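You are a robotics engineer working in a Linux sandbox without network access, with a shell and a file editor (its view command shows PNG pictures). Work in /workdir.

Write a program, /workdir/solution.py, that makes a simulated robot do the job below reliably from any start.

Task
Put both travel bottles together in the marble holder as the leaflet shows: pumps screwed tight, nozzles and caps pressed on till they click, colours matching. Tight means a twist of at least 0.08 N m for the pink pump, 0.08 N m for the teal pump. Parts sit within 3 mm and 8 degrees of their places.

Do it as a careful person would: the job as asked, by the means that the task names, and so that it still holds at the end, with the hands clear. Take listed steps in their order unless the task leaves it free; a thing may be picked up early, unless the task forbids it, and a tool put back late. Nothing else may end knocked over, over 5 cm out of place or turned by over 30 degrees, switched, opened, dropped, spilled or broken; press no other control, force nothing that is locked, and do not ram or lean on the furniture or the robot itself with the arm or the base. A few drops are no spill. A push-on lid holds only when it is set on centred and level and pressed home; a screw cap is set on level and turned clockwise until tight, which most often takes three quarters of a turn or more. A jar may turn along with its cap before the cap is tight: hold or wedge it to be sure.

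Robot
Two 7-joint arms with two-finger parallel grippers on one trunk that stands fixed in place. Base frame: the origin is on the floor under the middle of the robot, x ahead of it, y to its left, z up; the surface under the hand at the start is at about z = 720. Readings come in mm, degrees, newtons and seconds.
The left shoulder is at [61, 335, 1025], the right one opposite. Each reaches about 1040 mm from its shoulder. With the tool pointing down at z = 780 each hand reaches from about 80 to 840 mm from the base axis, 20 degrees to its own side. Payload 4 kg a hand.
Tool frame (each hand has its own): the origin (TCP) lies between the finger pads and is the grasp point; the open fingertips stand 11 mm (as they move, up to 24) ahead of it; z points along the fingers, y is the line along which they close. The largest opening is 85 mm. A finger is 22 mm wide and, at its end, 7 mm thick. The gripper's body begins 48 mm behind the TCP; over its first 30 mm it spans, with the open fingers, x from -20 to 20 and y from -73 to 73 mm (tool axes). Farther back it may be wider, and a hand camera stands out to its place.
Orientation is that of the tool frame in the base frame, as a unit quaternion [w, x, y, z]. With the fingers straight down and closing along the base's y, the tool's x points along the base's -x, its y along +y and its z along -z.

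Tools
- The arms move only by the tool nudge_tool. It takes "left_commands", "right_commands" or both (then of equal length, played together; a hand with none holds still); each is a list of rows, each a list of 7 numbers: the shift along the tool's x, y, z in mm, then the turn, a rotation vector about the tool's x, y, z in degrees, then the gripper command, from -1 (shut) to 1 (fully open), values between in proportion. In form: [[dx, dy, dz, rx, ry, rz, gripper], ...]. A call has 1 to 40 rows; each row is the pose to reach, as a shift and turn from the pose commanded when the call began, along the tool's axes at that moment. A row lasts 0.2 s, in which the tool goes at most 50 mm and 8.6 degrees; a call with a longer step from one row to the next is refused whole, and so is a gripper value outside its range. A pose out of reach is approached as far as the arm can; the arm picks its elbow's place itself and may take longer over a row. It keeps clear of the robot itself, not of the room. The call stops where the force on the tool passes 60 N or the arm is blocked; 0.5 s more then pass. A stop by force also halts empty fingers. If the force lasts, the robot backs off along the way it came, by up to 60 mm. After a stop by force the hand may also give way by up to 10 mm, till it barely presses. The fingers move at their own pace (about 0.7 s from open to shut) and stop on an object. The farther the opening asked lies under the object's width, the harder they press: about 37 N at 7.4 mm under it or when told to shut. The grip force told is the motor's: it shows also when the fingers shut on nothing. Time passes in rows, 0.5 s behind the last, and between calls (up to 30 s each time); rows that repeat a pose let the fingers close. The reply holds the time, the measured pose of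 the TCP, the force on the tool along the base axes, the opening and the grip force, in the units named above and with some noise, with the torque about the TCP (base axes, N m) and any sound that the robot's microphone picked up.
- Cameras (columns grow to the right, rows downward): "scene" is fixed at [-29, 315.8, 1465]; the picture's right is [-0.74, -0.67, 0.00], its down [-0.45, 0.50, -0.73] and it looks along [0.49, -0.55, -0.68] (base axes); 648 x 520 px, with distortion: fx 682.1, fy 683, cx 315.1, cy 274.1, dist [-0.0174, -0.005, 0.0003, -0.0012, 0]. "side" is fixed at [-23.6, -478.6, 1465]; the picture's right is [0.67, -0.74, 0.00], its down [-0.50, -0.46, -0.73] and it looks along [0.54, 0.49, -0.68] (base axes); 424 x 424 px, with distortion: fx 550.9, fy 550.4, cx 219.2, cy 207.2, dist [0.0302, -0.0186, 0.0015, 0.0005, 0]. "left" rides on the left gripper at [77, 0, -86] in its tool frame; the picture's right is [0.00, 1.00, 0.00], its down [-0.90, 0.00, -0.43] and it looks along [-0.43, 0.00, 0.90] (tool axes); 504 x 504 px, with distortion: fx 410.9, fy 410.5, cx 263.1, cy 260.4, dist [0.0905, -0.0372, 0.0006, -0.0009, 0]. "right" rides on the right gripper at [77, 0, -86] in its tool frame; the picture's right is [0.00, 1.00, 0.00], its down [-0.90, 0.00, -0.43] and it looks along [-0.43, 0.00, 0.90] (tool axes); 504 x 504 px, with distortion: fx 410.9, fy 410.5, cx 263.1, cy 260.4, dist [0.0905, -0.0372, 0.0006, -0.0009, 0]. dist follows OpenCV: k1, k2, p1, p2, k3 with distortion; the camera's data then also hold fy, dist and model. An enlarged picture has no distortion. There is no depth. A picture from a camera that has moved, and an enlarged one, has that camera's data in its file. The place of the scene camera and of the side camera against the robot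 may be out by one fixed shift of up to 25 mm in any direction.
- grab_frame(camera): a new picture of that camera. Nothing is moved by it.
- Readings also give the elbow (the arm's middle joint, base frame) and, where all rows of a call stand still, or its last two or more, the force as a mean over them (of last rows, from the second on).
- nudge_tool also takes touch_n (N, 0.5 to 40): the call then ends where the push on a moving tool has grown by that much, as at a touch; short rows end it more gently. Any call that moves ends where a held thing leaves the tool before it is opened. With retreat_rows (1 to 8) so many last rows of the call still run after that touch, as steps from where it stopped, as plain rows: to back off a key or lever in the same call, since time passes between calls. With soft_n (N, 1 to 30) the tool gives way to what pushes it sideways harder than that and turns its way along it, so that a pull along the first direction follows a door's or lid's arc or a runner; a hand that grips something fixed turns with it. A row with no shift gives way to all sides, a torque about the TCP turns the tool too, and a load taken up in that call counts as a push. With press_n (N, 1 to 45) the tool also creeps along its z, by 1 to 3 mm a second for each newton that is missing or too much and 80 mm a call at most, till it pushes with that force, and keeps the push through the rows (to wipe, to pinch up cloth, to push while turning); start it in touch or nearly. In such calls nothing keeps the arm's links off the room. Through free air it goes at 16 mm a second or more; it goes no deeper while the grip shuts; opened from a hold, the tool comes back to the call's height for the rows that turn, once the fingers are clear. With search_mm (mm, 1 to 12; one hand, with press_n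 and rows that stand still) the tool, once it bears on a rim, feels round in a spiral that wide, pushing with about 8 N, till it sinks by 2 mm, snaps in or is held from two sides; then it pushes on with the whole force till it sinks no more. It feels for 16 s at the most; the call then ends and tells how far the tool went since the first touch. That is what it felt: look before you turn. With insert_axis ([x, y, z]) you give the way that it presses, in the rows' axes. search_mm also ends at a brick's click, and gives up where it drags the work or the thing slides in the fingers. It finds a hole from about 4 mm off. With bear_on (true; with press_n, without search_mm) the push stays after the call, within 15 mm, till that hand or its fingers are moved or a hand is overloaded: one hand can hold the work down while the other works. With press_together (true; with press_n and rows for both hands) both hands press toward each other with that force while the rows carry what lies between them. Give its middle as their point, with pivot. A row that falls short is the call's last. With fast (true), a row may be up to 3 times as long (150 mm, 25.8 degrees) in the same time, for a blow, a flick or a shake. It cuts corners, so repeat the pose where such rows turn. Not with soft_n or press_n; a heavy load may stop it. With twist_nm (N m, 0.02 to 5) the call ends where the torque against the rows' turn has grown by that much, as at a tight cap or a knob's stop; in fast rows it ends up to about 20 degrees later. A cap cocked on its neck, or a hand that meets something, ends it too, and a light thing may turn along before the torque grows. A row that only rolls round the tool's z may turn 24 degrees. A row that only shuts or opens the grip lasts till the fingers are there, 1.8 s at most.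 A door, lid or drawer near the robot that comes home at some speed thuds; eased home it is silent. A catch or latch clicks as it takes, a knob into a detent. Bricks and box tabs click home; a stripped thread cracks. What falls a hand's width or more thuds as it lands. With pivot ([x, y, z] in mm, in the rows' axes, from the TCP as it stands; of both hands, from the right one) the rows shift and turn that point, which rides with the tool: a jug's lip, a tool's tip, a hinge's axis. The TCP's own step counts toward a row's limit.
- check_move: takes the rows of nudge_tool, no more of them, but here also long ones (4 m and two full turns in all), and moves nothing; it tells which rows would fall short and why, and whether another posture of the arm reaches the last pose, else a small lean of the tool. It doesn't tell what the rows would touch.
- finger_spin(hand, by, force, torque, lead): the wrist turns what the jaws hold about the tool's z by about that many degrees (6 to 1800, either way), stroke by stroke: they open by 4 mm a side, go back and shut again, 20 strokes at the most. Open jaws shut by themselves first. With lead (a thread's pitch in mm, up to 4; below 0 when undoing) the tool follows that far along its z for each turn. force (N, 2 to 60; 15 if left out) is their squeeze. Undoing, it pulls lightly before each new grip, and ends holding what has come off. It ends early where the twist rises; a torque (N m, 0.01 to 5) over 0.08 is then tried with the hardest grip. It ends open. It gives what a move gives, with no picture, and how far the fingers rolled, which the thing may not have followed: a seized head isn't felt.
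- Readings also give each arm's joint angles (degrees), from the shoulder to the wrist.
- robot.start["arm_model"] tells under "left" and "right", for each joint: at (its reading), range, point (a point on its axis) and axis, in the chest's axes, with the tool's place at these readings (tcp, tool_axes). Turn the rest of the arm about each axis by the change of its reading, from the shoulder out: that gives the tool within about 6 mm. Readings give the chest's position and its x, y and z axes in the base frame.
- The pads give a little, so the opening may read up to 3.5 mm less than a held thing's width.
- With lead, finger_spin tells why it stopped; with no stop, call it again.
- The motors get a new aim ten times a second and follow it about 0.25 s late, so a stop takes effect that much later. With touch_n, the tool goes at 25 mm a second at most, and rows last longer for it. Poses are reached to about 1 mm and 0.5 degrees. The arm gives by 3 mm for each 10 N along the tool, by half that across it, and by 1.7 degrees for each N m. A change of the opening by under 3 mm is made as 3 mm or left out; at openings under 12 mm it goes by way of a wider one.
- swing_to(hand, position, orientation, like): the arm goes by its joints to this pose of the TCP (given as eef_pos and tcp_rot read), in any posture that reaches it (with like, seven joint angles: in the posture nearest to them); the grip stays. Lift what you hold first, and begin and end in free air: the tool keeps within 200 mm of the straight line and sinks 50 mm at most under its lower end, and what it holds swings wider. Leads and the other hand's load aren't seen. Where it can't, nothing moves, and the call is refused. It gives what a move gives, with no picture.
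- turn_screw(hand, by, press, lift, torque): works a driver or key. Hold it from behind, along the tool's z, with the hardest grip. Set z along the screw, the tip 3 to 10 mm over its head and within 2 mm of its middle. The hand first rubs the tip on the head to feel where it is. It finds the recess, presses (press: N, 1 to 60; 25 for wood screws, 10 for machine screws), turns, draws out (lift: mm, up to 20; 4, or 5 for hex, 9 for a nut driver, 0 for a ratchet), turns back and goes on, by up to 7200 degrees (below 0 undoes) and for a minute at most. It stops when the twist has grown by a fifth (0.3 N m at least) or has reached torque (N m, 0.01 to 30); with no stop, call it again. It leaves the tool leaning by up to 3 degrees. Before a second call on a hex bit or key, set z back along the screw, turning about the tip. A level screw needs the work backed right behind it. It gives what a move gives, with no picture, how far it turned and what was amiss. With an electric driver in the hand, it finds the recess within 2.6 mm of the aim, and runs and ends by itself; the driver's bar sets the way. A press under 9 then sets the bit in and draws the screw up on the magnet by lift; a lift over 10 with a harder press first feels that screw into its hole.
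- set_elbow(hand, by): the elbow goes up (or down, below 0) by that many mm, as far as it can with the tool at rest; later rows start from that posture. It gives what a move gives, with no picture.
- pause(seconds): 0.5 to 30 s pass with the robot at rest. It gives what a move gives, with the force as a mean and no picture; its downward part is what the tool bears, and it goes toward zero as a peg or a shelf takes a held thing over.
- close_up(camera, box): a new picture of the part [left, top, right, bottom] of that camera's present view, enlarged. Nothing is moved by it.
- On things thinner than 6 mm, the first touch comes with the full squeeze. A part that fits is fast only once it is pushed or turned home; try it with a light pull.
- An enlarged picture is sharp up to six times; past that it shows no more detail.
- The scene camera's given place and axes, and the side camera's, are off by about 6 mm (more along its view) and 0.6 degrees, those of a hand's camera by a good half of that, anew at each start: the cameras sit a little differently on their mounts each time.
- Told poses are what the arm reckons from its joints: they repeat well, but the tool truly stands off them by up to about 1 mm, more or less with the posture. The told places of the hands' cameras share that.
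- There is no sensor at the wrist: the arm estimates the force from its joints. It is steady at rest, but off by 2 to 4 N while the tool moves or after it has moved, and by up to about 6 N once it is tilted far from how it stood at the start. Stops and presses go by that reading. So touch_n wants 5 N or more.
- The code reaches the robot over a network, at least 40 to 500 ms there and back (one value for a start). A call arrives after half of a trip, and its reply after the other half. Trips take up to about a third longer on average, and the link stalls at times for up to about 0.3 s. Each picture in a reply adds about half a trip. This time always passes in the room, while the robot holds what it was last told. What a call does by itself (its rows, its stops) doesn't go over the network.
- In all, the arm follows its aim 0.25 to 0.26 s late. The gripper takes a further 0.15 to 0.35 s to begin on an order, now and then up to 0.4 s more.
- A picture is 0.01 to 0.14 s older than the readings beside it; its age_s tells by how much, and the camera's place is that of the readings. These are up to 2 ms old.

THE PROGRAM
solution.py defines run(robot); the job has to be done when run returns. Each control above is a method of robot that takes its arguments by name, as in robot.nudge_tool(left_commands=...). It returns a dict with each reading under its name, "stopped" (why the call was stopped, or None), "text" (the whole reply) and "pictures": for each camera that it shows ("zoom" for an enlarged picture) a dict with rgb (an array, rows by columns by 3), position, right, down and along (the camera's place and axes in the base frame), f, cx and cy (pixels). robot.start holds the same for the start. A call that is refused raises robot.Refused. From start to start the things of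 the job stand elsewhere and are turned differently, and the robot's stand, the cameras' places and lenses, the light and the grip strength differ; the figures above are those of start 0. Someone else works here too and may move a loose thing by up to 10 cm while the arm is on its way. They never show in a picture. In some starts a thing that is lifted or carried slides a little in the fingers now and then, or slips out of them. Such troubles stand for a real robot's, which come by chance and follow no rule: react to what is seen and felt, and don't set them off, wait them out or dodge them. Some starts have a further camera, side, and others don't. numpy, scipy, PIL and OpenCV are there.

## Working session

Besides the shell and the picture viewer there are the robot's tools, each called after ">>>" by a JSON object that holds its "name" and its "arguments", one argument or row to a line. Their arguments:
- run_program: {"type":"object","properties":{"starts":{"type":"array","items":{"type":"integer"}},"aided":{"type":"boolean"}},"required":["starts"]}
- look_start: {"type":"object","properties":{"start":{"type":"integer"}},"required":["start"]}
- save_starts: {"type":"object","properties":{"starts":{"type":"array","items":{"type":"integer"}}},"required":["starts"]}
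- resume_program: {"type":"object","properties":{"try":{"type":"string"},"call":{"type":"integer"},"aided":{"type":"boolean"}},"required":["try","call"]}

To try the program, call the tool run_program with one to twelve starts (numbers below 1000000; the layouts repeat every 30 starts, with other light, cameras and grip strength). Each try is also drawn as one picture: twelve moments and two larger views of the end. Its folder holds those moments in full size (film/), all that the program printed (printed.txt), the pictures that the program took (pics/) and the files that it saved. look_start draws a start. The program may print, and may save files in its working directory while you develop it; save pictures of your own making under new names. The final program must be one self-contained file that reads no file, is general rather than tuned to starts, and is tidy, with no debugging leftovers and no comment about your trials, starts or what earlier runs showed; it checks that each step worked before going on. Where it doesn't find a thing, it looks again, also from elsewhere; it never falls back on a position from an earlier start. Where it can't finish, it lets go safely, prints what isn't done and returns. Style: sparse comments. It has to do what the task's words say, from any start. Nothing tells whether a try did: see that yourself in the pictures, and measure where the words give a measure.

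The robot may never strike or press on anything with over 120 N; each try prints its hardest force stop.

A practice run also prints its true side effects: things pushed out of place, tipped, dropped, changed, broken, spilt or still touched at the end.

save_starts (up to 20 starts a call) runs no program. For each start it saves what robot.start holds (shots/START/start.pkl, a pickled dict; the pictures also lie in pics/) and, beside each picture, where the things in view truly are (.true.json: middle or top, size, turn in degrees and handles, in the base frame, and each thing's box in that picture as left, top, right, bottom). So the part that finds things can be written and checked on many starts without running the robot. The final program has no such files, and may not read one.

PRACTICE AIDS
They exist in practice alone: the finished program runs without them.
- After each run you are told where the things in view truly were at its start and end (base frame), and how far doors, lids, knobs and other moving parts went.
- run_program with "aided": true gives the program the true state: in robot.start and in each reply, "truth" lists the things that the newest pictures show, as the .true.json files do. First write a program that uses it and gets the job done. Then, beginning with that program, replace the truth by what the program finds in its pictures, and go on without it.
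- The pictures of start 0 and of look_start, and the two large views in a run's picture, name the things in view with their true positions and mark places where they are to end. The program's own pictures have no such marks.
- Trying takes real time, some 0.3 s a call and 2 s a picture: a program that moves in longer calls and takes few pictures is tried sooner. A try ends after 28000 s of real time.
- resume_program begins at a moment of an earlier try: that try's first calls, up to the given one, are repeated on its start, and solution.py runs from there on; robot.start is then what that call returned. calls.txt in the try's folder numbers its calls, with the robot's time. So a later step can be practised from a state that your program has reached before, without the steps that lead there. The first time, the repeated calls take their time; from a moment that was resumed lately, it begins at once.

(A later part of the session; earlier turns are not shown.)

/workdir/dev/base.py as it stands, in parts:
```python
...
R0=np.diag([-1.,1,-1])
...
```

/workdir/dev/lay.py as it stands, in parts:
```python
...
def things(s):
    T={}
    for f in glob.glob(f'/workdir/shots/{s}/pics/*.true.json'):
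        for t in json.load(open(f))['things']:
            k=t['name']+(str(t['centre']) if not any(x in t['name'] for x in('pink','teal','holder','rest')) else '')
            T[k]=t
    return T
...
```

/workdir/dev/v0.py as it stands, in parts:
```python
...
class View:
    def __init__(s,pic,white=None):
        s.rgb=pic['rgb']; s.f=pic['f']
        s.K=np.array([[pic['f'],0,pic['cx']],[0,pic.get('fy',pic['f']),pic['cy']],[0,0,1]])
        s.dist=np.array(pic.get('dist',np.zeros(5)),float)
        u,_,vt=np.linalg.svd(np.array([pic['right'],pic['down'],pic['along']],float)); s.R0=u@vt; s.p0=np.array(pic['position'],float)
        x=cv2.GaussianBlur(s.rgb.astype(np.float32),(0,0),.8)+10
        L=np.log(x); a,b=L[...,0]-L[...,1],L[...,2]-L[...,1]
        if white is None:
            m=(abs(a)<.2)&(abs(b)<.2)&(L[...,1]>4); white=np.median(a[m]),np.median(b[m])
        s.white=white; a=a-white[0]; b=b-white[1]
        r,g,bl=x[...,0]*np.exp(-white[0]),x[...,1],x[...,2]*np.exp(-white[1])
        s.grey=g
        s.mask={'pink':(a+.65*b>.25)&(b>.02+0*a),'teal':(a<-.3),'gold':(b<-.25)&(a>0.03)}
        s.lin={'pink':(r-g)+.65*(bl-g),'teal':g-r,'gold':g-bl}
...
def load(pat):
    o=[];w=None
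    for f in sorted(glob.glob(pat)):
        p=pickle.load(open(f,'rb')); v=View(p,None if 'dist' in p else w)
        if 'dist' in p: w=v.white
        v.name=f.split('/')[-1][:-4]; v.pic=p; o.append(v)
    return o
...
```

View /workdir/dev/a.png

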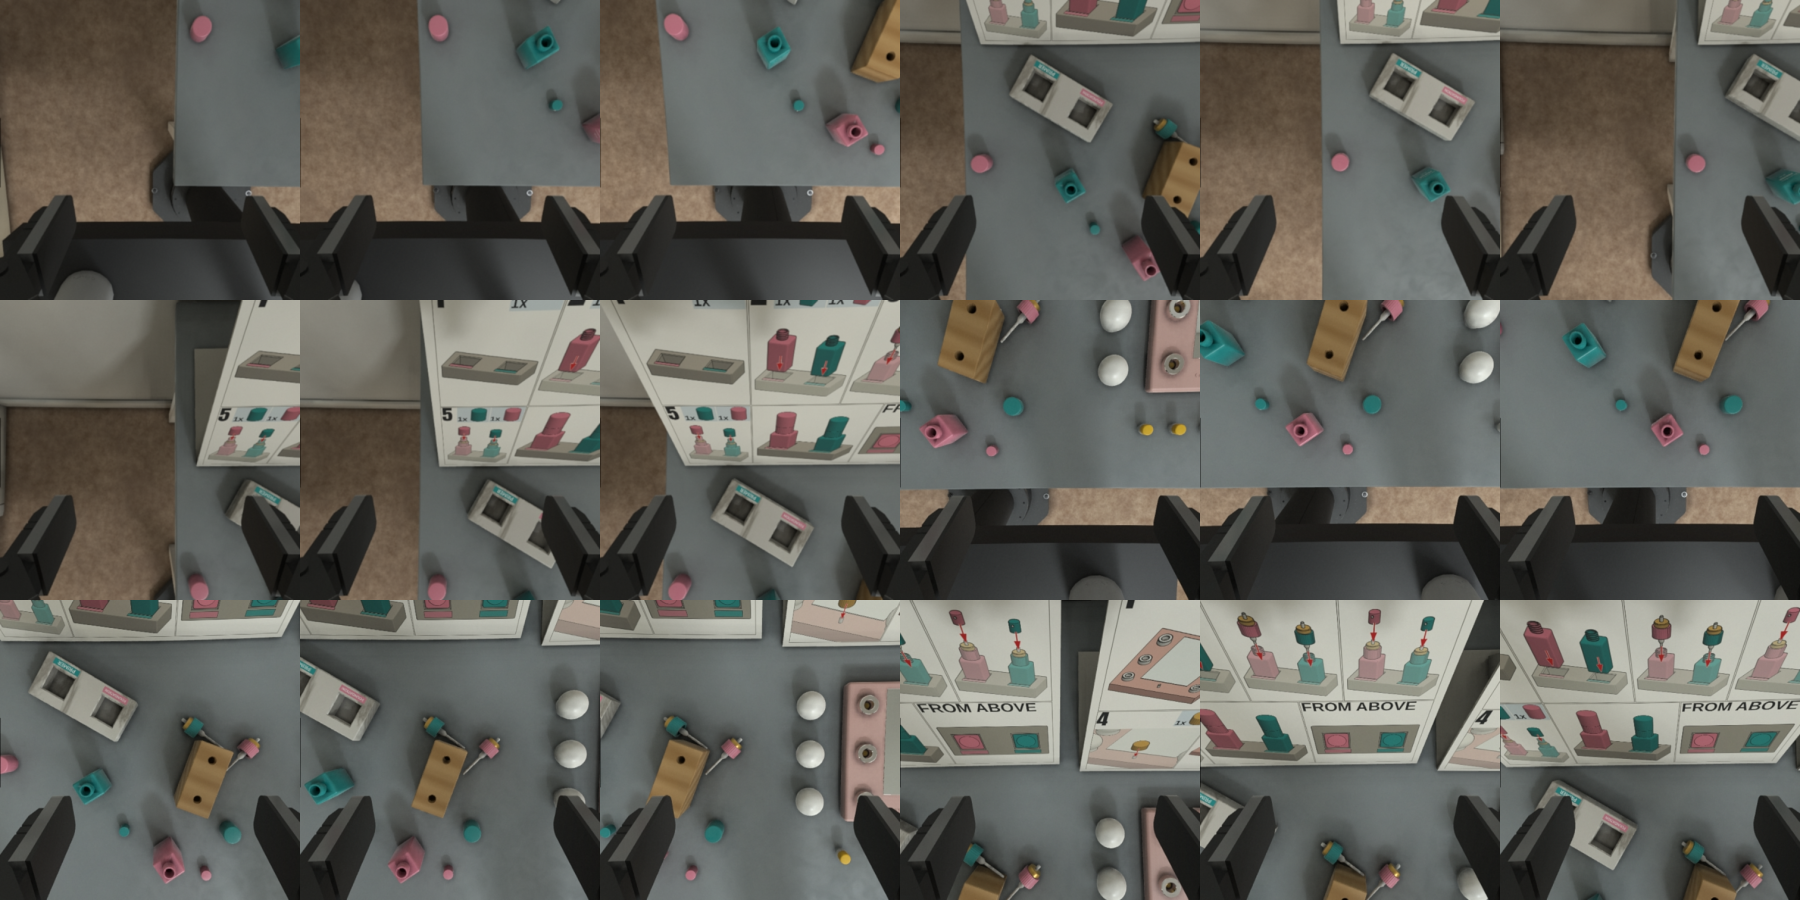

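```bash
cd /workdir; python - <<'EOF'
import pickle,numpy as np
d=pickle.load(open('shots/0/start.pkl','rb'))
for h in('left','right'):
    A=d['arm_model'][h]; print(h,{k:(np.round(v,2).tolist()) for k,v in A.items()})
print([k for k in d])
EOF
cat > dev/st.py <<'EOF'
import sys,time; sys.path.insert(0,'/workdir/dev')
from v0 import *
def stereo(a,b):
    R=a.R0; base=b.p0-a.p0
    if base@R[0]<0: a,b,base=b,a,-base
    B=np.linalg.norm(base); x=base/B; y=np.cross(R[2],x); y/=np.linalg.norm(y); Rr=np.array([x,y,np.cross(x,y)])
    f=a.f; n=504; pad=0
    K=np.array([[f,0,252],[0,f,252],[0,0,1]])
    ims=[];ok=[]
    for v in(a,b):
        m=cv2.initUndistortRectifyMap(v.K,v.dist,Rr@v.R0.T,K,(n,n),cv2.CV_32FC1)
        g=cv2.GaussianBlur(v.rgb,(0,0),.8)
        ims.append(cv2.remap(g,*m,cv2.INTER_LINEAR,borderMode=cv2.BORDER_REPLICATE))
    d0=int(f*B/480); nd=int(np.ceil((f*B/150-d0)/16))*16
    P=d0+nd
    sg=cv2.StereoSGBM_create(d0,nd,5,8*75,32*75,1,31,15,60,1,cv2.STEREO_SGBM_MODE_HH)
    D=sg.compute(*[cv2.copyMakeBorder(i,0,0,P,0,cv2.BORDER_CONSTANT) for i in ims])[:,P:]/16.
    g=np.log(ims[0].astype(np.float32)+15); gx=abs(cv2.Sobel(g,-1,1,0)).max(2)/8
    u,v=np.meshgrid(np.arange(n),np.arange(n))
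    m=(D>d0)&(gx>.025)&(u-D>5)
    z=f*B/D[m]; return a.p0+np.c_[(u[m]-252)*z/f,(v[m]-252)*z/f,z]@Rr
out=[]
for s in sys.argv[1:]:
    V=load(f'/workdir/runs/014_start{s}/*.pkl'); t=time.time()
    H=[]
    for i in range(0,18,3):
        for j in(0,1):
            if np.linalg.norm(V[i+j].p0-V[i+j+1].p0)<50: continue
            P=stereo(V[i+j],V[i+j+1]); P=P[P[:,2]>728]
            h=np.zeros((250,250),np.float32); ij=np.floor((P[:,:2]-[100,-550])/4).astype(int); k=((ij>=0)&(ij<250)).all(1)
            np.maximum.at(h,(ij[k,0],ij[k,1]),P[k,2]-720); H.append(h)
    H=np.array(H); D=np.sort([cv2.dilate(h,np.ones((3,3))) for h in H],0)[-2]; M=np.minimum(H.max(0),D)
    print(s,time.time()-t)
    im=cv2.applyColorMap(np.clip(M*2.2,0,255).astype(np.uint8),cv2.COLORMAP_TURBO)[::-1,::-1]
    out.append(cv2.resize(im,None,fx=2,fy=2,interpolation=cv2.INTER_NEAREST))
cv2.imwrite('/workdir/dev/a.png',np.vstack([np.hstack(out[:3]),np.hstack(out[3:6])]))
EOF
python dev/st.py 0 4 5 8 19 24
```

```text
0 3.3533239364624023
4 3.174994945526123
5 3.1192471981048584
8 3.0581552982330322
19 3.1006112098693848
24 3.0807435512542725Traceback (most recent call last):
  File "<stdin>", line 4, in <module>
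    return _wrapfunc(a, 'round', decimals=decimals, out=out)
    return _wrapit(obj, method, *args, **kwds)
    result = getattr(arr, method)(*args, **kwds)
numpy._core._exceptions._UFuncOutputCastingError: Cannot cast ufunc 'multiply' output from dtype('float64') to dtype('bool') with casting rule 'same_kind'
```

View /workdir/dev/a.png

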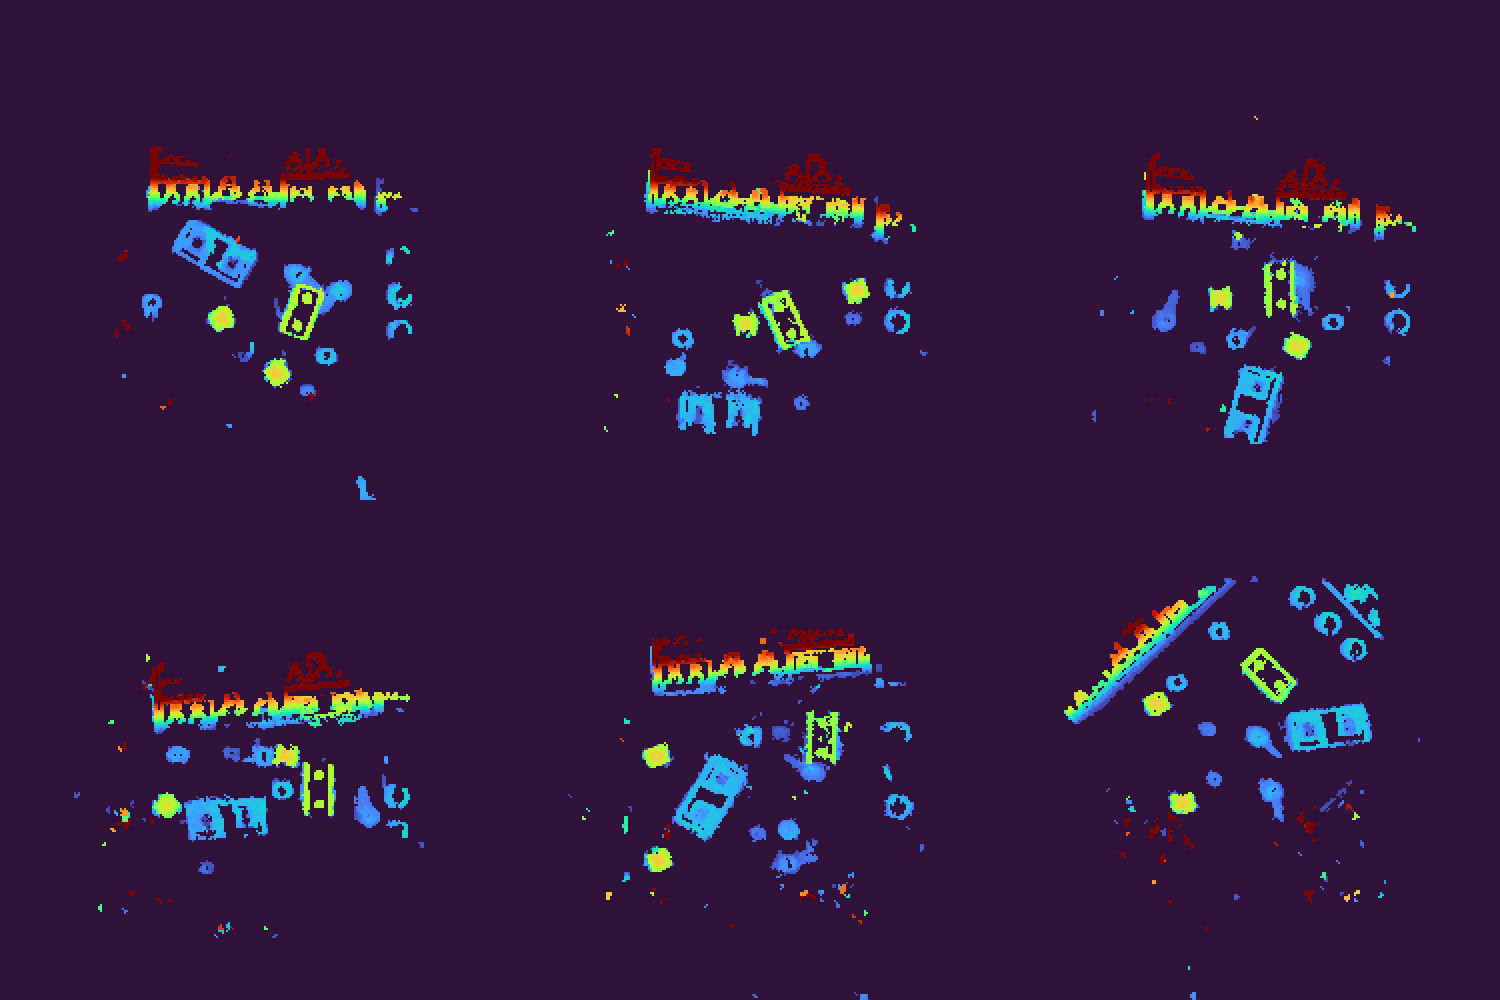

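```bash
mkdir -p /workdir/src; cd /workdir; cat > src/a_shapes.py <<'EOF'
"""Puts the two travel bottles together in the marble holder. Lengths in mm, angles in degrees."""
from collections import namedtuple
from functools import cached_property

import cv2
import numpy as np
from scipy.ndimage import gaussian_filter1d, map_coordinates
from scipy.optimize import least_squares
from scipy.spatial import cKDTree
from scipy.spatial.transform import Rotation

TABLE = 720.0
UP = np.array([0.0, 0.0, 1.0])
COLOURS = ("pink", "teal")


class Trouble(Exception):
    """A step did not work; it may be tried again."""


def spin(vector):
    return Rotation.from_rotvec(vector, degrees=True).as_matrix()


def rotvec(R):
    return Rotation.from_matrix(R).as_rotvec(degrees=True)


def turned(yaw, tilt=0.0):
    """A tilt about y, then a turn about z."""
    a, b = np.radians([yaw, tilt])
    ca, sa, cb, sb = np.cos(a), np.sin(a), np.cos(b), np.sin(b)
    return np.array([[ca * cb, -sa, ca * sb], [sa * cb, ca, sa * sb], [-sb, 0, cb]])


def bearing(v):
    return np.degrees(np.arctan2(v[1], v[0]))


def wrap(angle, period=360):
    return (angle + period / 2) % period - period / 2


def norm(v):
    return np.linalg.norm(v, axis=-1)


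def unit(v):
    return v / (norm(v)[..., None] + 1e-12)


# ---------------------------------------------------------------- shapes

def cylinder(r, low, high, bevel=0.0):
    a = np.linspace(0, 2 * np.pi, 48, endpoint=False)
    rings = [(r, low), (r, high - bevel)] + [(r - .3 * bevel, high - .3 * bevel), (r - bevel, high)] * (bevel > 0)
    return np.vstack([np.c_[s * np.cos(a), s * np.sin(a), np.full(48, z)] for s, z in rings])


def block(a, b, low, high, corner=0.0):
    points = np.array([[i * (a - corner), j * (b - corner), z]
                       for i in (1, -1) for j in (1, -1) for z in (low + corner, high - corner)])
    if corner:
        around = unit(np.mgrid[-1:2, -1:2, -1:2].reshape(3, -1).T.astype(float))
        points = (points[:, None] + corner * around).reshape(-1, 3)
    return points


def skin(a, b, low, high, round_=False):
    """Points on the surface of a block or a cylinder, for collision checks."""
    axes = [np.linspace(lo, hi, int((hi - lo) / 4) + 2) for lo, hi in ((-a, a), (-b, b), (low, high))]
    P = np.stack(np.meshgrid(*axes), -1).reshape(-1, 3)
    P = P[(abs(P[:, 0]) == a) | (abs(P[:, 1]) == b) | (P[:, 2] == low) | (P[:, 2] == high)]
    if round_:
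        P[:, :2] = unit(P[:, :2]) * abs(P[:, :2]).max(1)[:, None]
    return P


# solids: the coloured convex pieces; foot and radius: height of the origin standing and lying;
# standing and lying: the turns about the vertical that look different
Kind = namedtuple("Kind", "solids skin foot radius standing lying")
KINDS = {
    "bottle": Kind([block(17, 17, -29, 29, 3), cylinder(8.6, 29, 41)],
                   np.vstack([skin(17, 17, -29, 29), skin(9, 9, 29, 41, True)]),
                   29, 17, range(0, 90, 15), range(0, 360, 20)),
    "pump": Kind([cylinder(13.45, -8.35, 8.35)],
                 np.vstack([skin(13.5, 13.5, -8.4, 8.4, True), skin(10, 10, 8.4, 14.6, True),
                            skin(2.2, 2.2, -56.5, 22.5, True)]),
                 56.5, 13.45, (), range(0, 360, 12)),
    "nozzle": Kind([cylinder(7.9, -7.5, 7.5, 1)], skin(8, 8, -7.5, 7.5, True), 7.5, 7.9, (0,), range(0, 180, 15)),
    "cap": Kind([cylinder(13.45, -13.25, 13.25, 1.3)], skin(13.5, 13.5, -13.25, 13.25, True),
                13.25, 13.45, (0,), range(0, 180, 15)),
    "label": Kind([block(20, 4.5, 0, 0)], None, 27.2, 0, range(0, 180, 10), ()),
    "holder": Kind([], skin(72, 34, -27.2, 0), 27.2, 34, (), ()),
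    "rest": Kind([block(50, 24, -29, 29, 1)], skin(50, 24, -29, 29), 29, 24, range(0, 180, 10), ()),
}
PARTS = ("bottle", "pump", "nozzle", "cap")
TUBE = np.outer(np.arange(24, 56, 3), -UP)
POCKET = {"pink": np.array([-40.0, 0, 0]), "teal": np.array([40.0, 0, 0])}
LABEL = np.array([0.0, -26, 0])
SEATED = {"bottle": TABLE + 37, "pump": TABLE + 74, "nozzle": TABLE + 96, "cap": TABLE + 96}
PUMP_LOOSE = TABLE + 82


class Thing:
    def __init__(self, colour, kind, R, p):
        self.colour, self.kind, self.shape = colour, kind, KINDS[kind]
        self.R, self.p = np.array(R, float), np.array(p, float)

    def __str__(self):
        return f"{self.colour} {self.kind}"

    def at(self, R, p):
        return Thing(self.colour, self.kind, R, p)

    def place(self, points):
        return points @ self.R.T + self.p

    def solids(self):
        if self.kind == "holder":
            return [(c, self.place(KINDS["label"].solids[0] + POCKET[c] + LABEL)) for c in COLOURS]
        return [(self.colour, self.place(s)) for s in self.shape.solids]

    @property
    def lying(self):
        return abs(self.R[2, 2]) < .5

    @property
    def yaw(self):
        return bearing(self.R[:, 2 if self.lying else 0])

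    @property
    def lean(self):
        return np.degrees(np.arccos(np.clip(self.R[2, 2], -1, 1)))


EOF
cat > src/b_vision.py <<'EOF'
# ---------------------------------------------------------------- vision

class Lens:
    """How a hand camera truly sits on its mount: shift and turn in its own axes."""

    def __init__(self):
        self.error = np.zeros(6)
        self.calibrated = False
        self.white = np.zeros(2)


class View:
    """One picture, freed of distortion and colour cast."""

    def __init__(self, picture, lens):
        self.lens, self.f = lens, picture["f"]
        self.centre = np.array([picture["cx"], picture["cy"]], float)
        self.K = np.array([[self.f, 0, picture["cx"]], [0, self.f, picture["cy"]], [0, 0, 1]])
        u, _, vt = np.linalg.svd(np.array([picture["right"], picture["down"], picture["along"]], float))
        self.told = u @ vt, np.array(picture["position"], float)
        rgb = np.asarray(picture["rgb"])
        self.size = np.array(rgb.shape[1::-1])
        self.valid = np.ones(rgb.shape[:2], np.uint8)
        if "dist" in picture:
            K = self.K.copy()
            K[1, 1] = picture.get("fy", self.f)
            maps = cv2.initUndistortRectifyMap(K, np.array(picture["dist"], float), None, self.K,
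                                               rgb.shape[1::-1], cv2.CV_32FC1)
            rgb = cv2.remap(rgb, *maps, cv2.INTER_LINEAR, borderMode=cv2.BORDER_REPLICATE)
            self.valid = cv2.remap(self.valid, *maps, cv2.INTER_NEAREST)
        self.valid = cv2.erode(self.valid, np.ones((5, 5)), borderValue=0)
        self.rgb = cv2.GaussianBlur(rgb, (0, 0), .7)
        x = self.rgb.astype(np.float32) + 10
        tint = np.log(x[..., ::2] / x[..., 1:2])
        grey = (abs(tint - lens.white).max(2) < .2) & (x[..., 1] > 50)
        if self.f < 1.2 * self.size[0] and grey.sum() > 5000:
            lens.white = np.median(tint[grey], 0)
        self.white = lens.white
        a, b = np.moveaxis(tint - self.white, 2, 0)
        self.masks = {"pink": (a + .65 * b > .25) & (b > .02), "teal": a < -.3, "wood": (b < -.22) & (a > .1)}
        self.outlines = {}

    def pose(self):
        R, p = self.told
        return spin(self.lens.error[3:]) @ R, p + self.lens.error[:3] @ R

    def project(self, points, pose=None):
        R, p = pose or self.pose()
        q = (points - p) @ R.T
        return q[..., :2] / np.maximum(q[..., 2:], 1) * self.f + self.centre

    def scale(self, point):
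        """Millimetres per pixel at a point."""
        R, p = self.pose()
        return max((point - p) @ R[2], 1) / self.f

    def shows(self, point, border=10):
        q = self.project(point)
        return (q > border).all() and (q < self.size - border).all()

    def channel(self, colour):
        r, g, b = np.moveaxis(self.rgb.astype(np.float32), 2, 0)
        r, b = r * np.exp(-self.white[0]), b * np.exp(-self.white[1])
        if colour == "white":
            return np.log(np.minimum(np.minimum(r, g), b) + 10)
        return {"pink": r - g + .65 * (b - g), "teal": g - r, "wood": r - b}[colour]

    @cached_property
    def whiteness(self):
        return self.channel("white")

    def blobs(self, colour):
        mask = cv2.morphologyEx(self.masks[colour].astype(np.uint8), cv2.MORPH_CLOSE, np.ones((3, 3)))
        mask = cv2.morphologyEx(mask, cv2.MORPH_OPEN, np.ones((2, 2)), anchor=(0, 0))
        contours = cv2.findContours(np.roll(mask, (1, 1), (0, 1)), cv2.RETR_EXTERNAL, cv2.CHAIN_APPROX_NONE)[0]
        return [c[:, 0] for c in contours if cv2.contourArea(c) > 40]

    def outline(self, colour):
        """Points on the edges of that colour's patches, to a fraction of a pixel."""
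        if colour not in self.outlines:
            level, found = self.channel(colour), [np.zeros((0, 2))]
            steps = np.arange(-4, 4.01, .25)
            for blob in self.blobs(colour):
                p = gaussian_filter1d(blob.astype(float), 2, axis=0, mode="wrap")
                n = unit(np.roll(p, -1, 0) - np.roll(p, 1, 0))[:, ::-1] * [-1, 1]
                profile = sample(level, p[:, None] + steps[:, None] * n[:, None])
                fall = np.maximum(profile[:, :-4] - profile[:, 4:], 0)
                fall = np.maximum(fall - .6 * fall.max(1, keepdims=True), 0)
                edge = p + n * (fall @ steps[2:-2] / (fall.sum(1) + 1e-9))[:, None]
                found.append(edge[self.valid[blob[:, 1], blob[:, 0]] > 0])
            self.outlines[colour] = np.vstack(found)
        return self.outlines[colour]

    def tube(self, pump, reach):
        """Where a thin white line runs within reach of a pump's tube, and its contrast."""
        q = self.project(pump.place(TUBE))
        across = unit(q[-1] - q[0])[::-1] * [-1, 1] / self.scale(pump.place(TUBE[5]))
        steps = np.arange(-reach - 4, reach + 4.01, .25)
        profile = gaussian_filter1d(sample(self.whiteness, q[:, None] + steps[:, None] * across), 3, axis=1)
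        ridge = profile[:, 16:-16] - np.maximum(profile[:, :-32], profile[:, 32:])
        crest = np.maximum(ridge - .5 * ridge.max(1, keepdims=True), 0)
        return q + (crest @ steps[16:-16] / (crest.sum(1) + 1e-9))[:, None] * across, ridge.max(1)

    @cached_property
    def sightings(self):
        """For each colour and kind: how well each blob matches each resting pose, and where that would be."""
        R, p = pose = self.pose()
        found = {}
        for colour in self.masks:
            for blob in self.blobs(colour):
                if not self.valid[blob[:, 1], blob[:, 0]].all():
                    continue
                hull = cv2.convexHull(blob.astype(np.float32))
                area, middle = area_and_middle(hull)
                ray = np.r_[(middle - self.centre) / self.f, 1] @ R
                if ray[2] > -.3:
                    continue
                for kind in ("rest",) if colour == "wood" else PARTS + ("label",):
                    rows = []
                    for _, z, points in RESTING[kind]:
                        spot = p + ray * (z - p[2]) / ray[2]
                        model = cv2.convexHull(self.project(points + spot, pose).astype(np.float32))
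                        size, centre = area_and_middle(model)
                        if not rows and not .3 < area / size < 3:
                            break
                        moved = (model + (middle - centre)).astype(np.float32)
                        both = cv2.intersectConvexConvex(hull, moved)[0]
                        through = np.r_[(2 * middle - centre - self.centre) / self.f, 1] @ R
                        rows.append([both / (area + size - both), *(p + through * (z - p[2]) / through[2])])
                    if rows and max(r[0] for r in rows) > .65:
                        found.setdefault((colour, kind), []).append(rows)
        return {key: np.array(rows) for key, rows in found.items()}


def resting_poses(shape):
    poses = [(turned(yaw), TABLE + shape.foot) for yaw in shape.standing]
    poses += [(turned(yaw, 90), TABLE + shape.radius) for yaw in shape.lying]
    return [(R, z, np.vstack(shape.solids) @ R.T) for R, z in poses]


RESTING = {kind: resting_poses(shape) for kind, shape in KINDS.items()}


def sample(image, q):
    return map_coordinates(image, [q[..., 1], q[..., 0]], order=1, mode="nearest")


def area_and_middle(polygon):
    m = cv2.moments(polygon)
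    area = max(m["m00"], 1e-6)
    return area, np.array([m["m10"], m["m01"]]) / area


def candidates(views, colour, kind, tolerance):
    """Poses on the table that at least two views agree on, as (score, thing), best first."""
    seen = [(v, v.sightings[colour, kind]) for v in views if (colour, kind) in v.sightings]
    if len(seen) < 2:
        return []
    found = []
    for k, (R, _, _) in enumerate(RESTING[kind]):
        seeds = np.vstack([rows[:, k] for _, rows in seen])
        for seed in seeds[seeds[:, 0] > .7]:
            votes = []
            for view, rows in seen:
                match = rows[:, k, 0] - .1 * (norm(rows[:, k, 1:] - seed[1:]) / tolerance) ** 2
                if match.max() > .65:
                    votes.append((match.max() - .65, rows[match.argmax(), k, 1:], view))
            if len(votes) > 1:
                weights = np.array([v[0] for v in votes]) ** 2
                p = np.average([v[1] for v in votes], 0, weights)
                found.append((weights.sum(), Thing(colour, kind, R, p), [v[2] for v in votes]))
    kept = []
    for score, thing, voters in sorted(found, key=lambda f: -f[0]):
        if any(norm(thing.p - other.p) < 20 for _, other in kept):
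            continue
        if kind == "pump":
            contrast = np.mean([np.median(v.tube(thing, 5)[1]) for v in voters])
            if contrast < .12:
                continue
            score *= 1.5
        kept.append((score, thing))
    return kept


def find(views, tolerance, allowed):
    """The best match for each thing of the job, by (colour, kind); no two share a place."""
    keys = [(c, k) for c in COLOURS for k in PARTS] + [("wood", "rest")]
    rivals = [c for key in keys for c in candidates(views, *key, tolerance) if allowed(c[1].p)]
    labels = [[c for c in candidates(views, colour, "label", tolerance) if allowed(c[1].p)] for colour in COLOURS]
    found, best = {}, 0
    for a, pink in labels[0]:
        for b, teal in labels[1]:
            yaw = bearing(teal.p - pink.p)
            if (abs(norm(teal.p - pink.p) - 80) < 4 + tolerance / 2 and a + b > best
                    and all(abs(wrap(t.yaw - yaw, 180)) < 16 for t in (pink, teal))):
                best, R = a + b, turned(yaw)
                found["marble", "holder"] = Thing("marble", "holder", R, (pink.p + teal.p) / 2 - R @ LABEL)
    taken = []
    for score, thing in sorted(rivals, key=lambda r: -r[0]):
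        if score < .04 or any(t.colour == thing.colour and norm((t.p - thing.p)[:2]) < 16 for t in taken):
            continue
        taken.append(thing)
        found.setdefault((thing.colour, thing.kind), thing)
    return found


def outside(corners, q):
    """Signed distance of image points from the convex hull of the corners."""
    hull = corners[cv2.convexHull(corners.astype(np.float32), returnPoints=False)[:, 0]]
    n = unit(np.roll(hull, -1, 0) - hull)[:, ::-1] * [1, -1]
    return (q @ n.T - (hull * n).sum(1)).max(1)


def fit(views, things, spreads, change, gates=(5, 2.5, 1.2, .7)):
    """Fits outlines of things to the views. change(x) sets their poses from deviations with these spreads."""
    spreads = np.array(spreads, float)
    x = np.zeros(len(spreads))

    def distances(view, pose, group, colour, q):
        return np.min([outside(view.project(s, pose), q) for t in group for c, s in t.solids() if c == colour], 0)

    def residuals(x):
        change(x * spreads)
        poses = {view: view.pose() for view in views}
        parts = [x]
        for view, group, colour, q, scale, weight in edges:
            if colour == "white":
                a, b = view.project(group[0].place(TUBE[[0, -1]]), poses[view])
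                d = (q - a) @ (unit(b - a)[::-1] * [-1, 1])
            else:
                d = distances(view, poses[view], group, colour, q)
            d = d * scale / (gate / 3)
            parts.append(np.sign(d) * np.sqrt(np.log1p(d * d)) * weight)
        return np.concatenate(parts)

    groups = []
    for thing in things:
        stack = next((g for g in groups if norm((g[0].p - thing.p)[:2]) < 8 and g[0].colour == thing.colour), None)
        stack.append(thing) if stack else groups.append([thing])
    for gate in gates:
        change(x * spreads)
        edges = []
        for view in views:
            for group in groups:
                if not view.shows(group[0].p, -100):
                    continue
                scale = view.scale(group[0].p)
                for colour in {c for c, _ in group[0].solids()}:
                    q = view.outline(colour)
                    q = q[abs(distances(view, view.pose(), group, colour, q)) * scale < gate]
                    if len(q) > 15:
                        edges.append((view, group, colour, q[::len(q) // 70 + 1], scale, .7))
                if group[0].kind == "pump":
                    q, contrast = view.tube(group[0], max(gate, 1.5) + 1)
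                    if (contrast > .1).sum() > 4:
                        edges.append((view, group, "white", q[contrast > .1], scale, 1.0))
        x = least_squares(residuals, x, diff_step=None, max_nfev=6, jac=lambda x: slopes(residuals, x)).x
    change(x * spreads)
    return x * spreads


def slopes(function, x):
    here = function(x)
    return np.array([(function(x + step) - here) / 1e-3 for step in np.eye(len(x)) * 1e-3]).T


def agreement(views, thing, others=(), within=.8):
    """The share of a thing's outline that the best view shows where it should be."""
    best = 0.0
    for view in views:
        if not view.shows(thing.p, -50):
            continue
        scale, hits = view.scale(thing.p), []
        solids = [(c, view.project(s)) for t in (thing, *others) for c, s in t.solids()]
        for i, (colour, corners) in enumerate(solids[:len(thing.solids())]):
            hull = cv2.convexHull(corners.astype(np.float32))[:, 0]
            hull = np.vstack([hull, hull[:1]])
            along = np.r_[0, np.cumsum(norm(np.diff(hull, axis=0)))]
            at = np.arange(0, along[-1], 1 / scale)
            q = np.c_[np.interp(at, along, hull[:, 0]), np.interp(at, along, hull[:, 1])]
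            for _, cover in solids[:i] + solids[i + 1:]:
                q = q[outside(cover, q) > 0]
            edge = view.outline(colour)
            hits.append(cKDTree(edge).query(q)[0] < within / scale + .5 if len(edge) else np.zeros(len(q)))
        best = max(best, np.concatenate(hits).mean() if sum(map(len, hits)) else 0.0)
    return best


def settle(views, things, lens=None, gates=(5, 2.5, 1.2, .7)):
    """Refines things that rest on the table; with a lens, its mounting too."""
    first = [(t.R, t.p) for t in things]

    def change(x):
        for thing, (R, p), (dx, dy, turn) in zip(things, first, x.reshape(-1, 3)):
            thing.R, thing.p = turned(turn) @ R, p + [dx, dy, 0]
        if lens:
            lens.error = x[-6:].copy()

    fit(views, things, [10, 10, 15] * len(things) + [3, 3, 3, .5, .5, .5] * bool(lens), change, gates)


def stereo(a, b):
    """Points on edges above the table, from two views side by side."""
    if (b.pose()[1] - a.pose()[1]) @ a.pose()[0][0] < 0:
        a, b = b, a
    (R, p), (_, q) = a.pose(), b.pose()
    right = unit(q - p)
    down = unit(np.cross(R[2], right))
    common = np.array([right, down, np.cross(right, down)])
    span = int(a.f * norm(q - p) / 150 / 16 + 1) * 16
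    images = [cv2.warpPerspective(v.rgb, a.K @ common @ v.pose()[0].T @ np.linalg.inv(v.K), tuple(map(int, a.size)),
                                  borderMode=cv2.BORDER_REPLICATE) for v in (a, b)]
    matcher = cv2.StereoSGBM_create(0, span, 5, 600, 2400, 1, 31, 15, 60, 1, cv2.STEREO_SGBM_MODE_HH)
    shift = matcher.compute(*[cv2.copyMakeBorder(i, 0, 0, span, 0, cv2.BORDER_REPLICATE) for i in images])
    shift = shift[:, span:] / 16
    texture = abs(cv2.Sobel(np.log(images[0].astype(np.float32) + 15), -1, 1, 0)).max(2) / 8
    v, u = np.nonzero((shift > 8) & (texture > .02) & (np.arange(a.size[0]) - shift > 8))
    depth = a.f * norm(q - p) / shift[v, u]
    points = p + (np.c_[(np.c_[u, v] - a.centre) / a.f, np.ones(len(u))] * depth[:, None]) @ common
    points = points[points[:, 2] > TABLE + 10]
    cells, count = np.unique(np.round(points / 3), axis=0, return_counts=True)
    return cells[count > 1] * 3


class Clutter:
    """Whatever else stands on the table: loose points, and leaning boards as planes."""

    def __init__(self, pairs):
        clouds = [c for c in (stereo(a, b) for a, b in pairs) if len(c)]
        points = np.vstack(clouds + [np.zeros((0, 3))])
        support = sum((cKDTree(c / [1, 1, 1.5]).query(points / [1, 1, 1.5])[0] < 6 for c in clouds), 0)
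        self.boards = []
        tall = points[points[:, 2] > TABLE + 80]
        random = np.random.default_rng(0)
        while len(tall) > 300 and len(self.boards) < 3:
            a, b, c = tall[random.integers(len(tall), size=(3, 400))]
            normals = unit(np.cross(b - a, c - a))
            normals *= np.sign(normals[:, 2:])
            near = abs(tall @ normals.T - (a * normals).sum(1)) < 3
            on = near[:, (near.sum(0) * (abs(normals[:, 2] - .6) < .25)).argmax()]
            if on.sum() < 200:
                break
            middle = tall[on].mean(0)
            n = np.linalg.svd(tall[on] - middle, full_matrices=False)[2][2]
            n *= np.sign(n[2])
            along = unit(np.cross(UP, n))
            ends = np.percentile((tall[on] - middle) @ along, [1, 99]) + [-50, 50]
            if abs(n[2] - .6) < .25:
                self.boards.append((middle, n, along, ends))
            tall = tall[abs((tall - middle) @ n) > 7]
        self.points = points[(support > 1) & (points[:, 2] < TABLE + 80) & self.in_front(points)]

    def in_front(self, points):
        free = np.ones(np.shape(points)[:-1], bool)
        for middle, n, along, (lo, hi) in self.boards:
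            s = (points - middle) @ along
            free &= ((points - middle) @ n > 9) | (s < lo) | (s > hi)
        return free

    def forget(self, things):
        """Drops the points that belong to things whose places are tracked."""
        known = cKDTree(np.vstack([t.place(t.shape.skin)[:, :2] for t in things]))
        self.points = self.points[known.query(self.points[:, :2])[0] > 11]

    def surface(self):
        parts = [self.points - [0, 0, drop] for drop in range(0, 80, 6)]
        for middle, n, along, (lo, hi) in self.boards:
            rise = np.cross(n, along) / np.cross(n, along)[2]
            s, z = np.meshgrid(np.arange(lo, hi, 10), np.arange(TABLE, TABLE + 275, 8) - middle[2])
            parts.append(middle + s.reshape(-1, 1) * along + z.reshape(-1, 1) * rise)
        points = np.vstack(parts)
        return np.unique(np.round(points[points[:, 2] >= TABLE] / 3), axis=0) * 3


EOF
cat > dev/t_find.py <<'EOF'
import sys,time,glob,pickle; sys.path.insert(0,'/workdir/dev')
exec(open('/workdir/src/a_shapes.py').read()+open('/workdir/src/b_vision.py').read())
from lay import things
out=[]
for s in sys.argv[1:]:
    L={'left':Lens(),'right':Lens()}
    P=[pickle.load(open(f,'rb')) for f in sorted(glob.glob(f'/workdir/runs/014_start{s}/*.pkl'))]
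    if s in('20','29'): P=P[:9]
    t=time.time(); V=[View(p,L[p['hand']]) for p in P]; t1=time.time()
    C=Clutter([(V[i+j],V[i+j+1]) for i in range(0,len(V),3) for j in(0,1)]); t2=time.time()
    F=find(V,7,C.in_front); t3=time.time()
    T=things(int(s)); msg=[]
    for n,tr in T.items():
        key=(n.split()[0],n.split()[-1]) if n!='pump rest' else ('wood','rest')
        if key[1] not in KINDS: continue
        if key not in F: msg.append(f'MISSING {n}'); continue
        th=F[key]; p=th.p-(17*th.R[:,2] if key[1]=='pump' else 0)
        e=norm(p[:2]-tr['centre'][:2]); msg.append(f"{key[0][0]}{key[1][:3]} {e:.0f}"+('L' if th.lying and key[1]!='pump' else ''))
    print(s,f'{t1-t:.1f} {t2-t1:.1f} {t3-t2:.1f}',len(C.boards),*msg)
    C.forget(F.values())
    im=np.zeros((500,500,3),np.uint8)
    for pts,col in[(C.surface(),None)]+[(t.place(t.shape.skin),{'pink':(180,105,255),'teal':(150,150,0)}.get(t.colour,(200,200,200))) for t in F.values()]:
        for q in pts[np.argsort(pts[:,2])]:
            c=col or tuple(int(a) for a in cv2.applyColorMap(np.uint8([[min(255,30+(q[2]-720)*2)]]),cv2.COLORMAP_TURBO)[0,0])
            cv2.circle(im,(int(225-q[1]/2),int(550-q[0]/2)),1,c,-1)
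    out.append(im)
while len(out)%4: out.append(out[0]*0)
cv2.imwrite('/workdir/dev/a.png',np.vstack([np.hstack(out[i:i+4]) for i in range(0,len(out),4)]))
EOF
python dev/t_find.py 0 4 5 8 15 19 20 22 24 29
```

```text
0 0.5 4.5 0.9 2 mhol 3 pbot 3 tbot 2 ppum 4 pnoz 3 pcap 3 tpum 5 tnoz 3 tcap 5 wres 5
4 0.6 4.9 1.1 2 mhol 3 pbot 2 tbot 1 ppum 2 pnoz 1 pcap 2 tpum 1 tnoz 0 tcap 2 wres 1
5 0.5 4.7 1.0 2 MISSING marble bottle holder pbot 1 tbot 1 ppum 2 pnoz 1 pcap 1 tpum 1 tnoz 2 tcap 1 wres 3
8 0.5 4.6 1.1 1 mhol 4 pbot 3 tbot 2 ppum 4 pnoz 4 pcap 4 tpum 3 tnoz 4 tcap 4 wres 4
15 0.5 4.5 0.9 2 mhol 1 pbot 1 tbot 2 ppum 2 pnoz 2 pcap 0 tpum 5 tnoz 2 tcap 1 wres 2
19 0.5 4.7 1.2 2 mhol 3 pbot 4 tbot 5 ppum 2 pnoz 2 pcap 2 tpum 2 tnoz 3 tcap 3 wres 2
20 0.2 2.4 0.4 1 mhol 5 pbot 4 MISSING teal travel bottle ppum 5 pnoz 5 pcap 4 MISSING teal pump tnoz 5 tcap 4
22 0.5 4.7 1.1 2 mhol 4 pbot 4 tbot 3 ppum 1 pnoz 5 pcap 3 tpum 34 tnoz 4 tcap 3 wres 3
24 0.5 4.6 0.6 1 mhol 3 pbot 4 tbot 3 ppum 1 pnoz 3 pcap 4 tpum 3 tnoz 3 tcap 2 wres 3
29 0.2 2.2 0.1 1 mhol 4 MISSING pink travel bottle tbot 4 MISSING pink pump MISSING pink nozzle MISSING pink bottle cap MISSING teal pump tnoz 4 MISSING teal bottle cap MISSING pump rest
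```

View /workdir/dev/a.png

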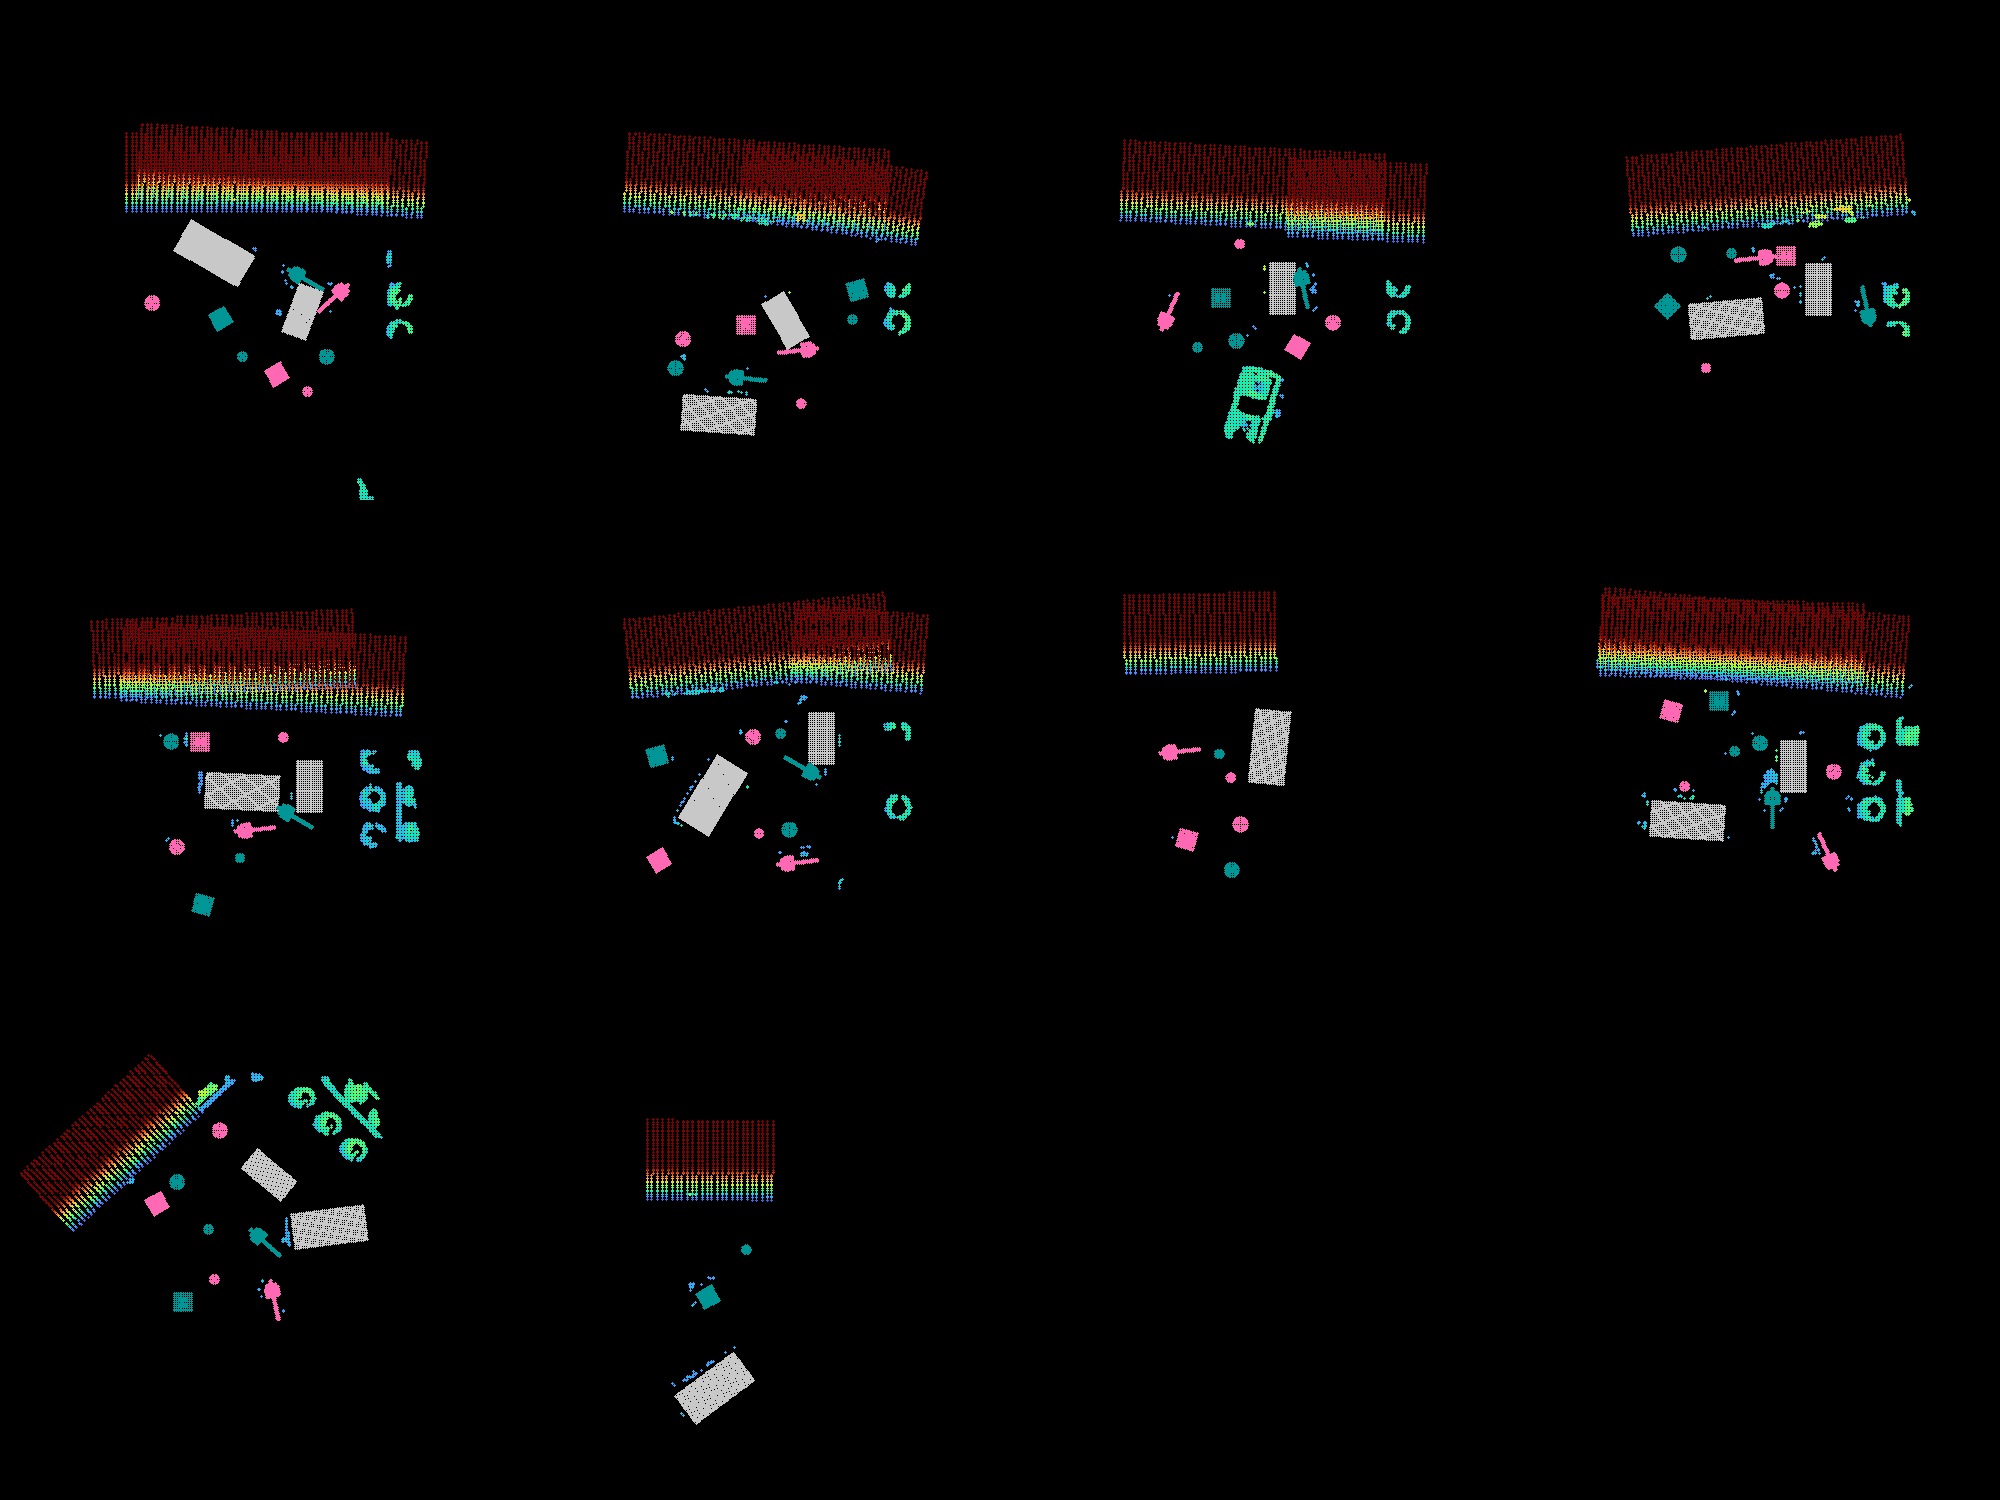

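```bash
cd /workdir; cat > dev/t2.py <<'EOF'
import sys,time,glob,pickle; sys.path.insert(0,'/workdir/dev')
exec(open('/workdir/src/a_shapes.py').read()+open('/workdir/src/b_vision.py').read())
from lay import things
out=[]
for s in (5,0,4,8,19,22,24):
    L={'left':Lens(),'right':Lens()}
    P=[pickle.load(open(f,'rb')) for f in sorted(glob.glob(f'/workdir/runs/014_start{s}/*.pkl'))]
    V=[View(p,L[p['hand']]) for p in P]
    c=np.array(things(s)['marble bottle holder']['centre'])
    print(s,[[ (round(a,2),t.p.round().tolist(),round(t.yaw)) for a,t in candidates(V,col,'label',7)[:3]] for col in COLOURS])
    col=[]
    for h in('left','right'):
        v=min([v for v,p in zip(V,P) if p['hand']==h],key=lambda v:norm(v.project(c)-[252,220])); u=np.clip(v.project(c).astype(int),90,414)
        im=v.rgb.copy(); m=im.copy()
        for k,cc in(('pink',(255,0,255)),('teal',(0,255,255)),('wood',(255,255,0))): m[v.masks[k]]=cc
        col+=[cv2.resize(x[u[1]-90:u[1]+90,u[0]-90:u[0]+90],None,fx=1.5,fy=1.5) for x in(im,m)]
    out.append(np.vstack(col))
cv2.imwrite('/workdir/dev/a.png',np.hstack(out)[...,::-1])
EOF
python dev/t2.py
```

```text
5 [[(np.float64(0.23), [333.0, -41.0, 747.0], 160)], []]
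0 [[(np.float64(0.43), [596.0, -26.0, 747.0], 60)], [(np.float64(0.33), [636.0, 44.0, 747.0], 60), (np.float64(0.0), [712.0, -229.0, 747.0], 90)]]
4 [[(np.float64(0.27), [294.0, -30.0, 747.0], 90)], [(np.float64(0.12), [299.0, 51.0, 747.0], 90)]]
8 [[(np.float64(0.27), [492.0, -41.0, 747.0], 90)], [(np.float64(0.21), [485.0, 39.0, 747.0], 90), (np.float64(0.01), [693.0, -239.0, 747.0], 90)]]
19 [[(np.float64(0.63), [460.0, 24.0, 747.0], 150)], [(np.float64(0.27), [531.0, -20.0, 747.0], 150)]]
22 [[(np.float64(0.3), [435.0, 117.0, 747.0], 90)], [(np.float64(0.17), [430.0, 37.0, 747.0], 90)]]
24 [[(np.float64(0.32), [677.0, -246.0, 747.0], 100)], [(np.float64(0.3), [666.0, -165.0, 747.0], 100)]]
```

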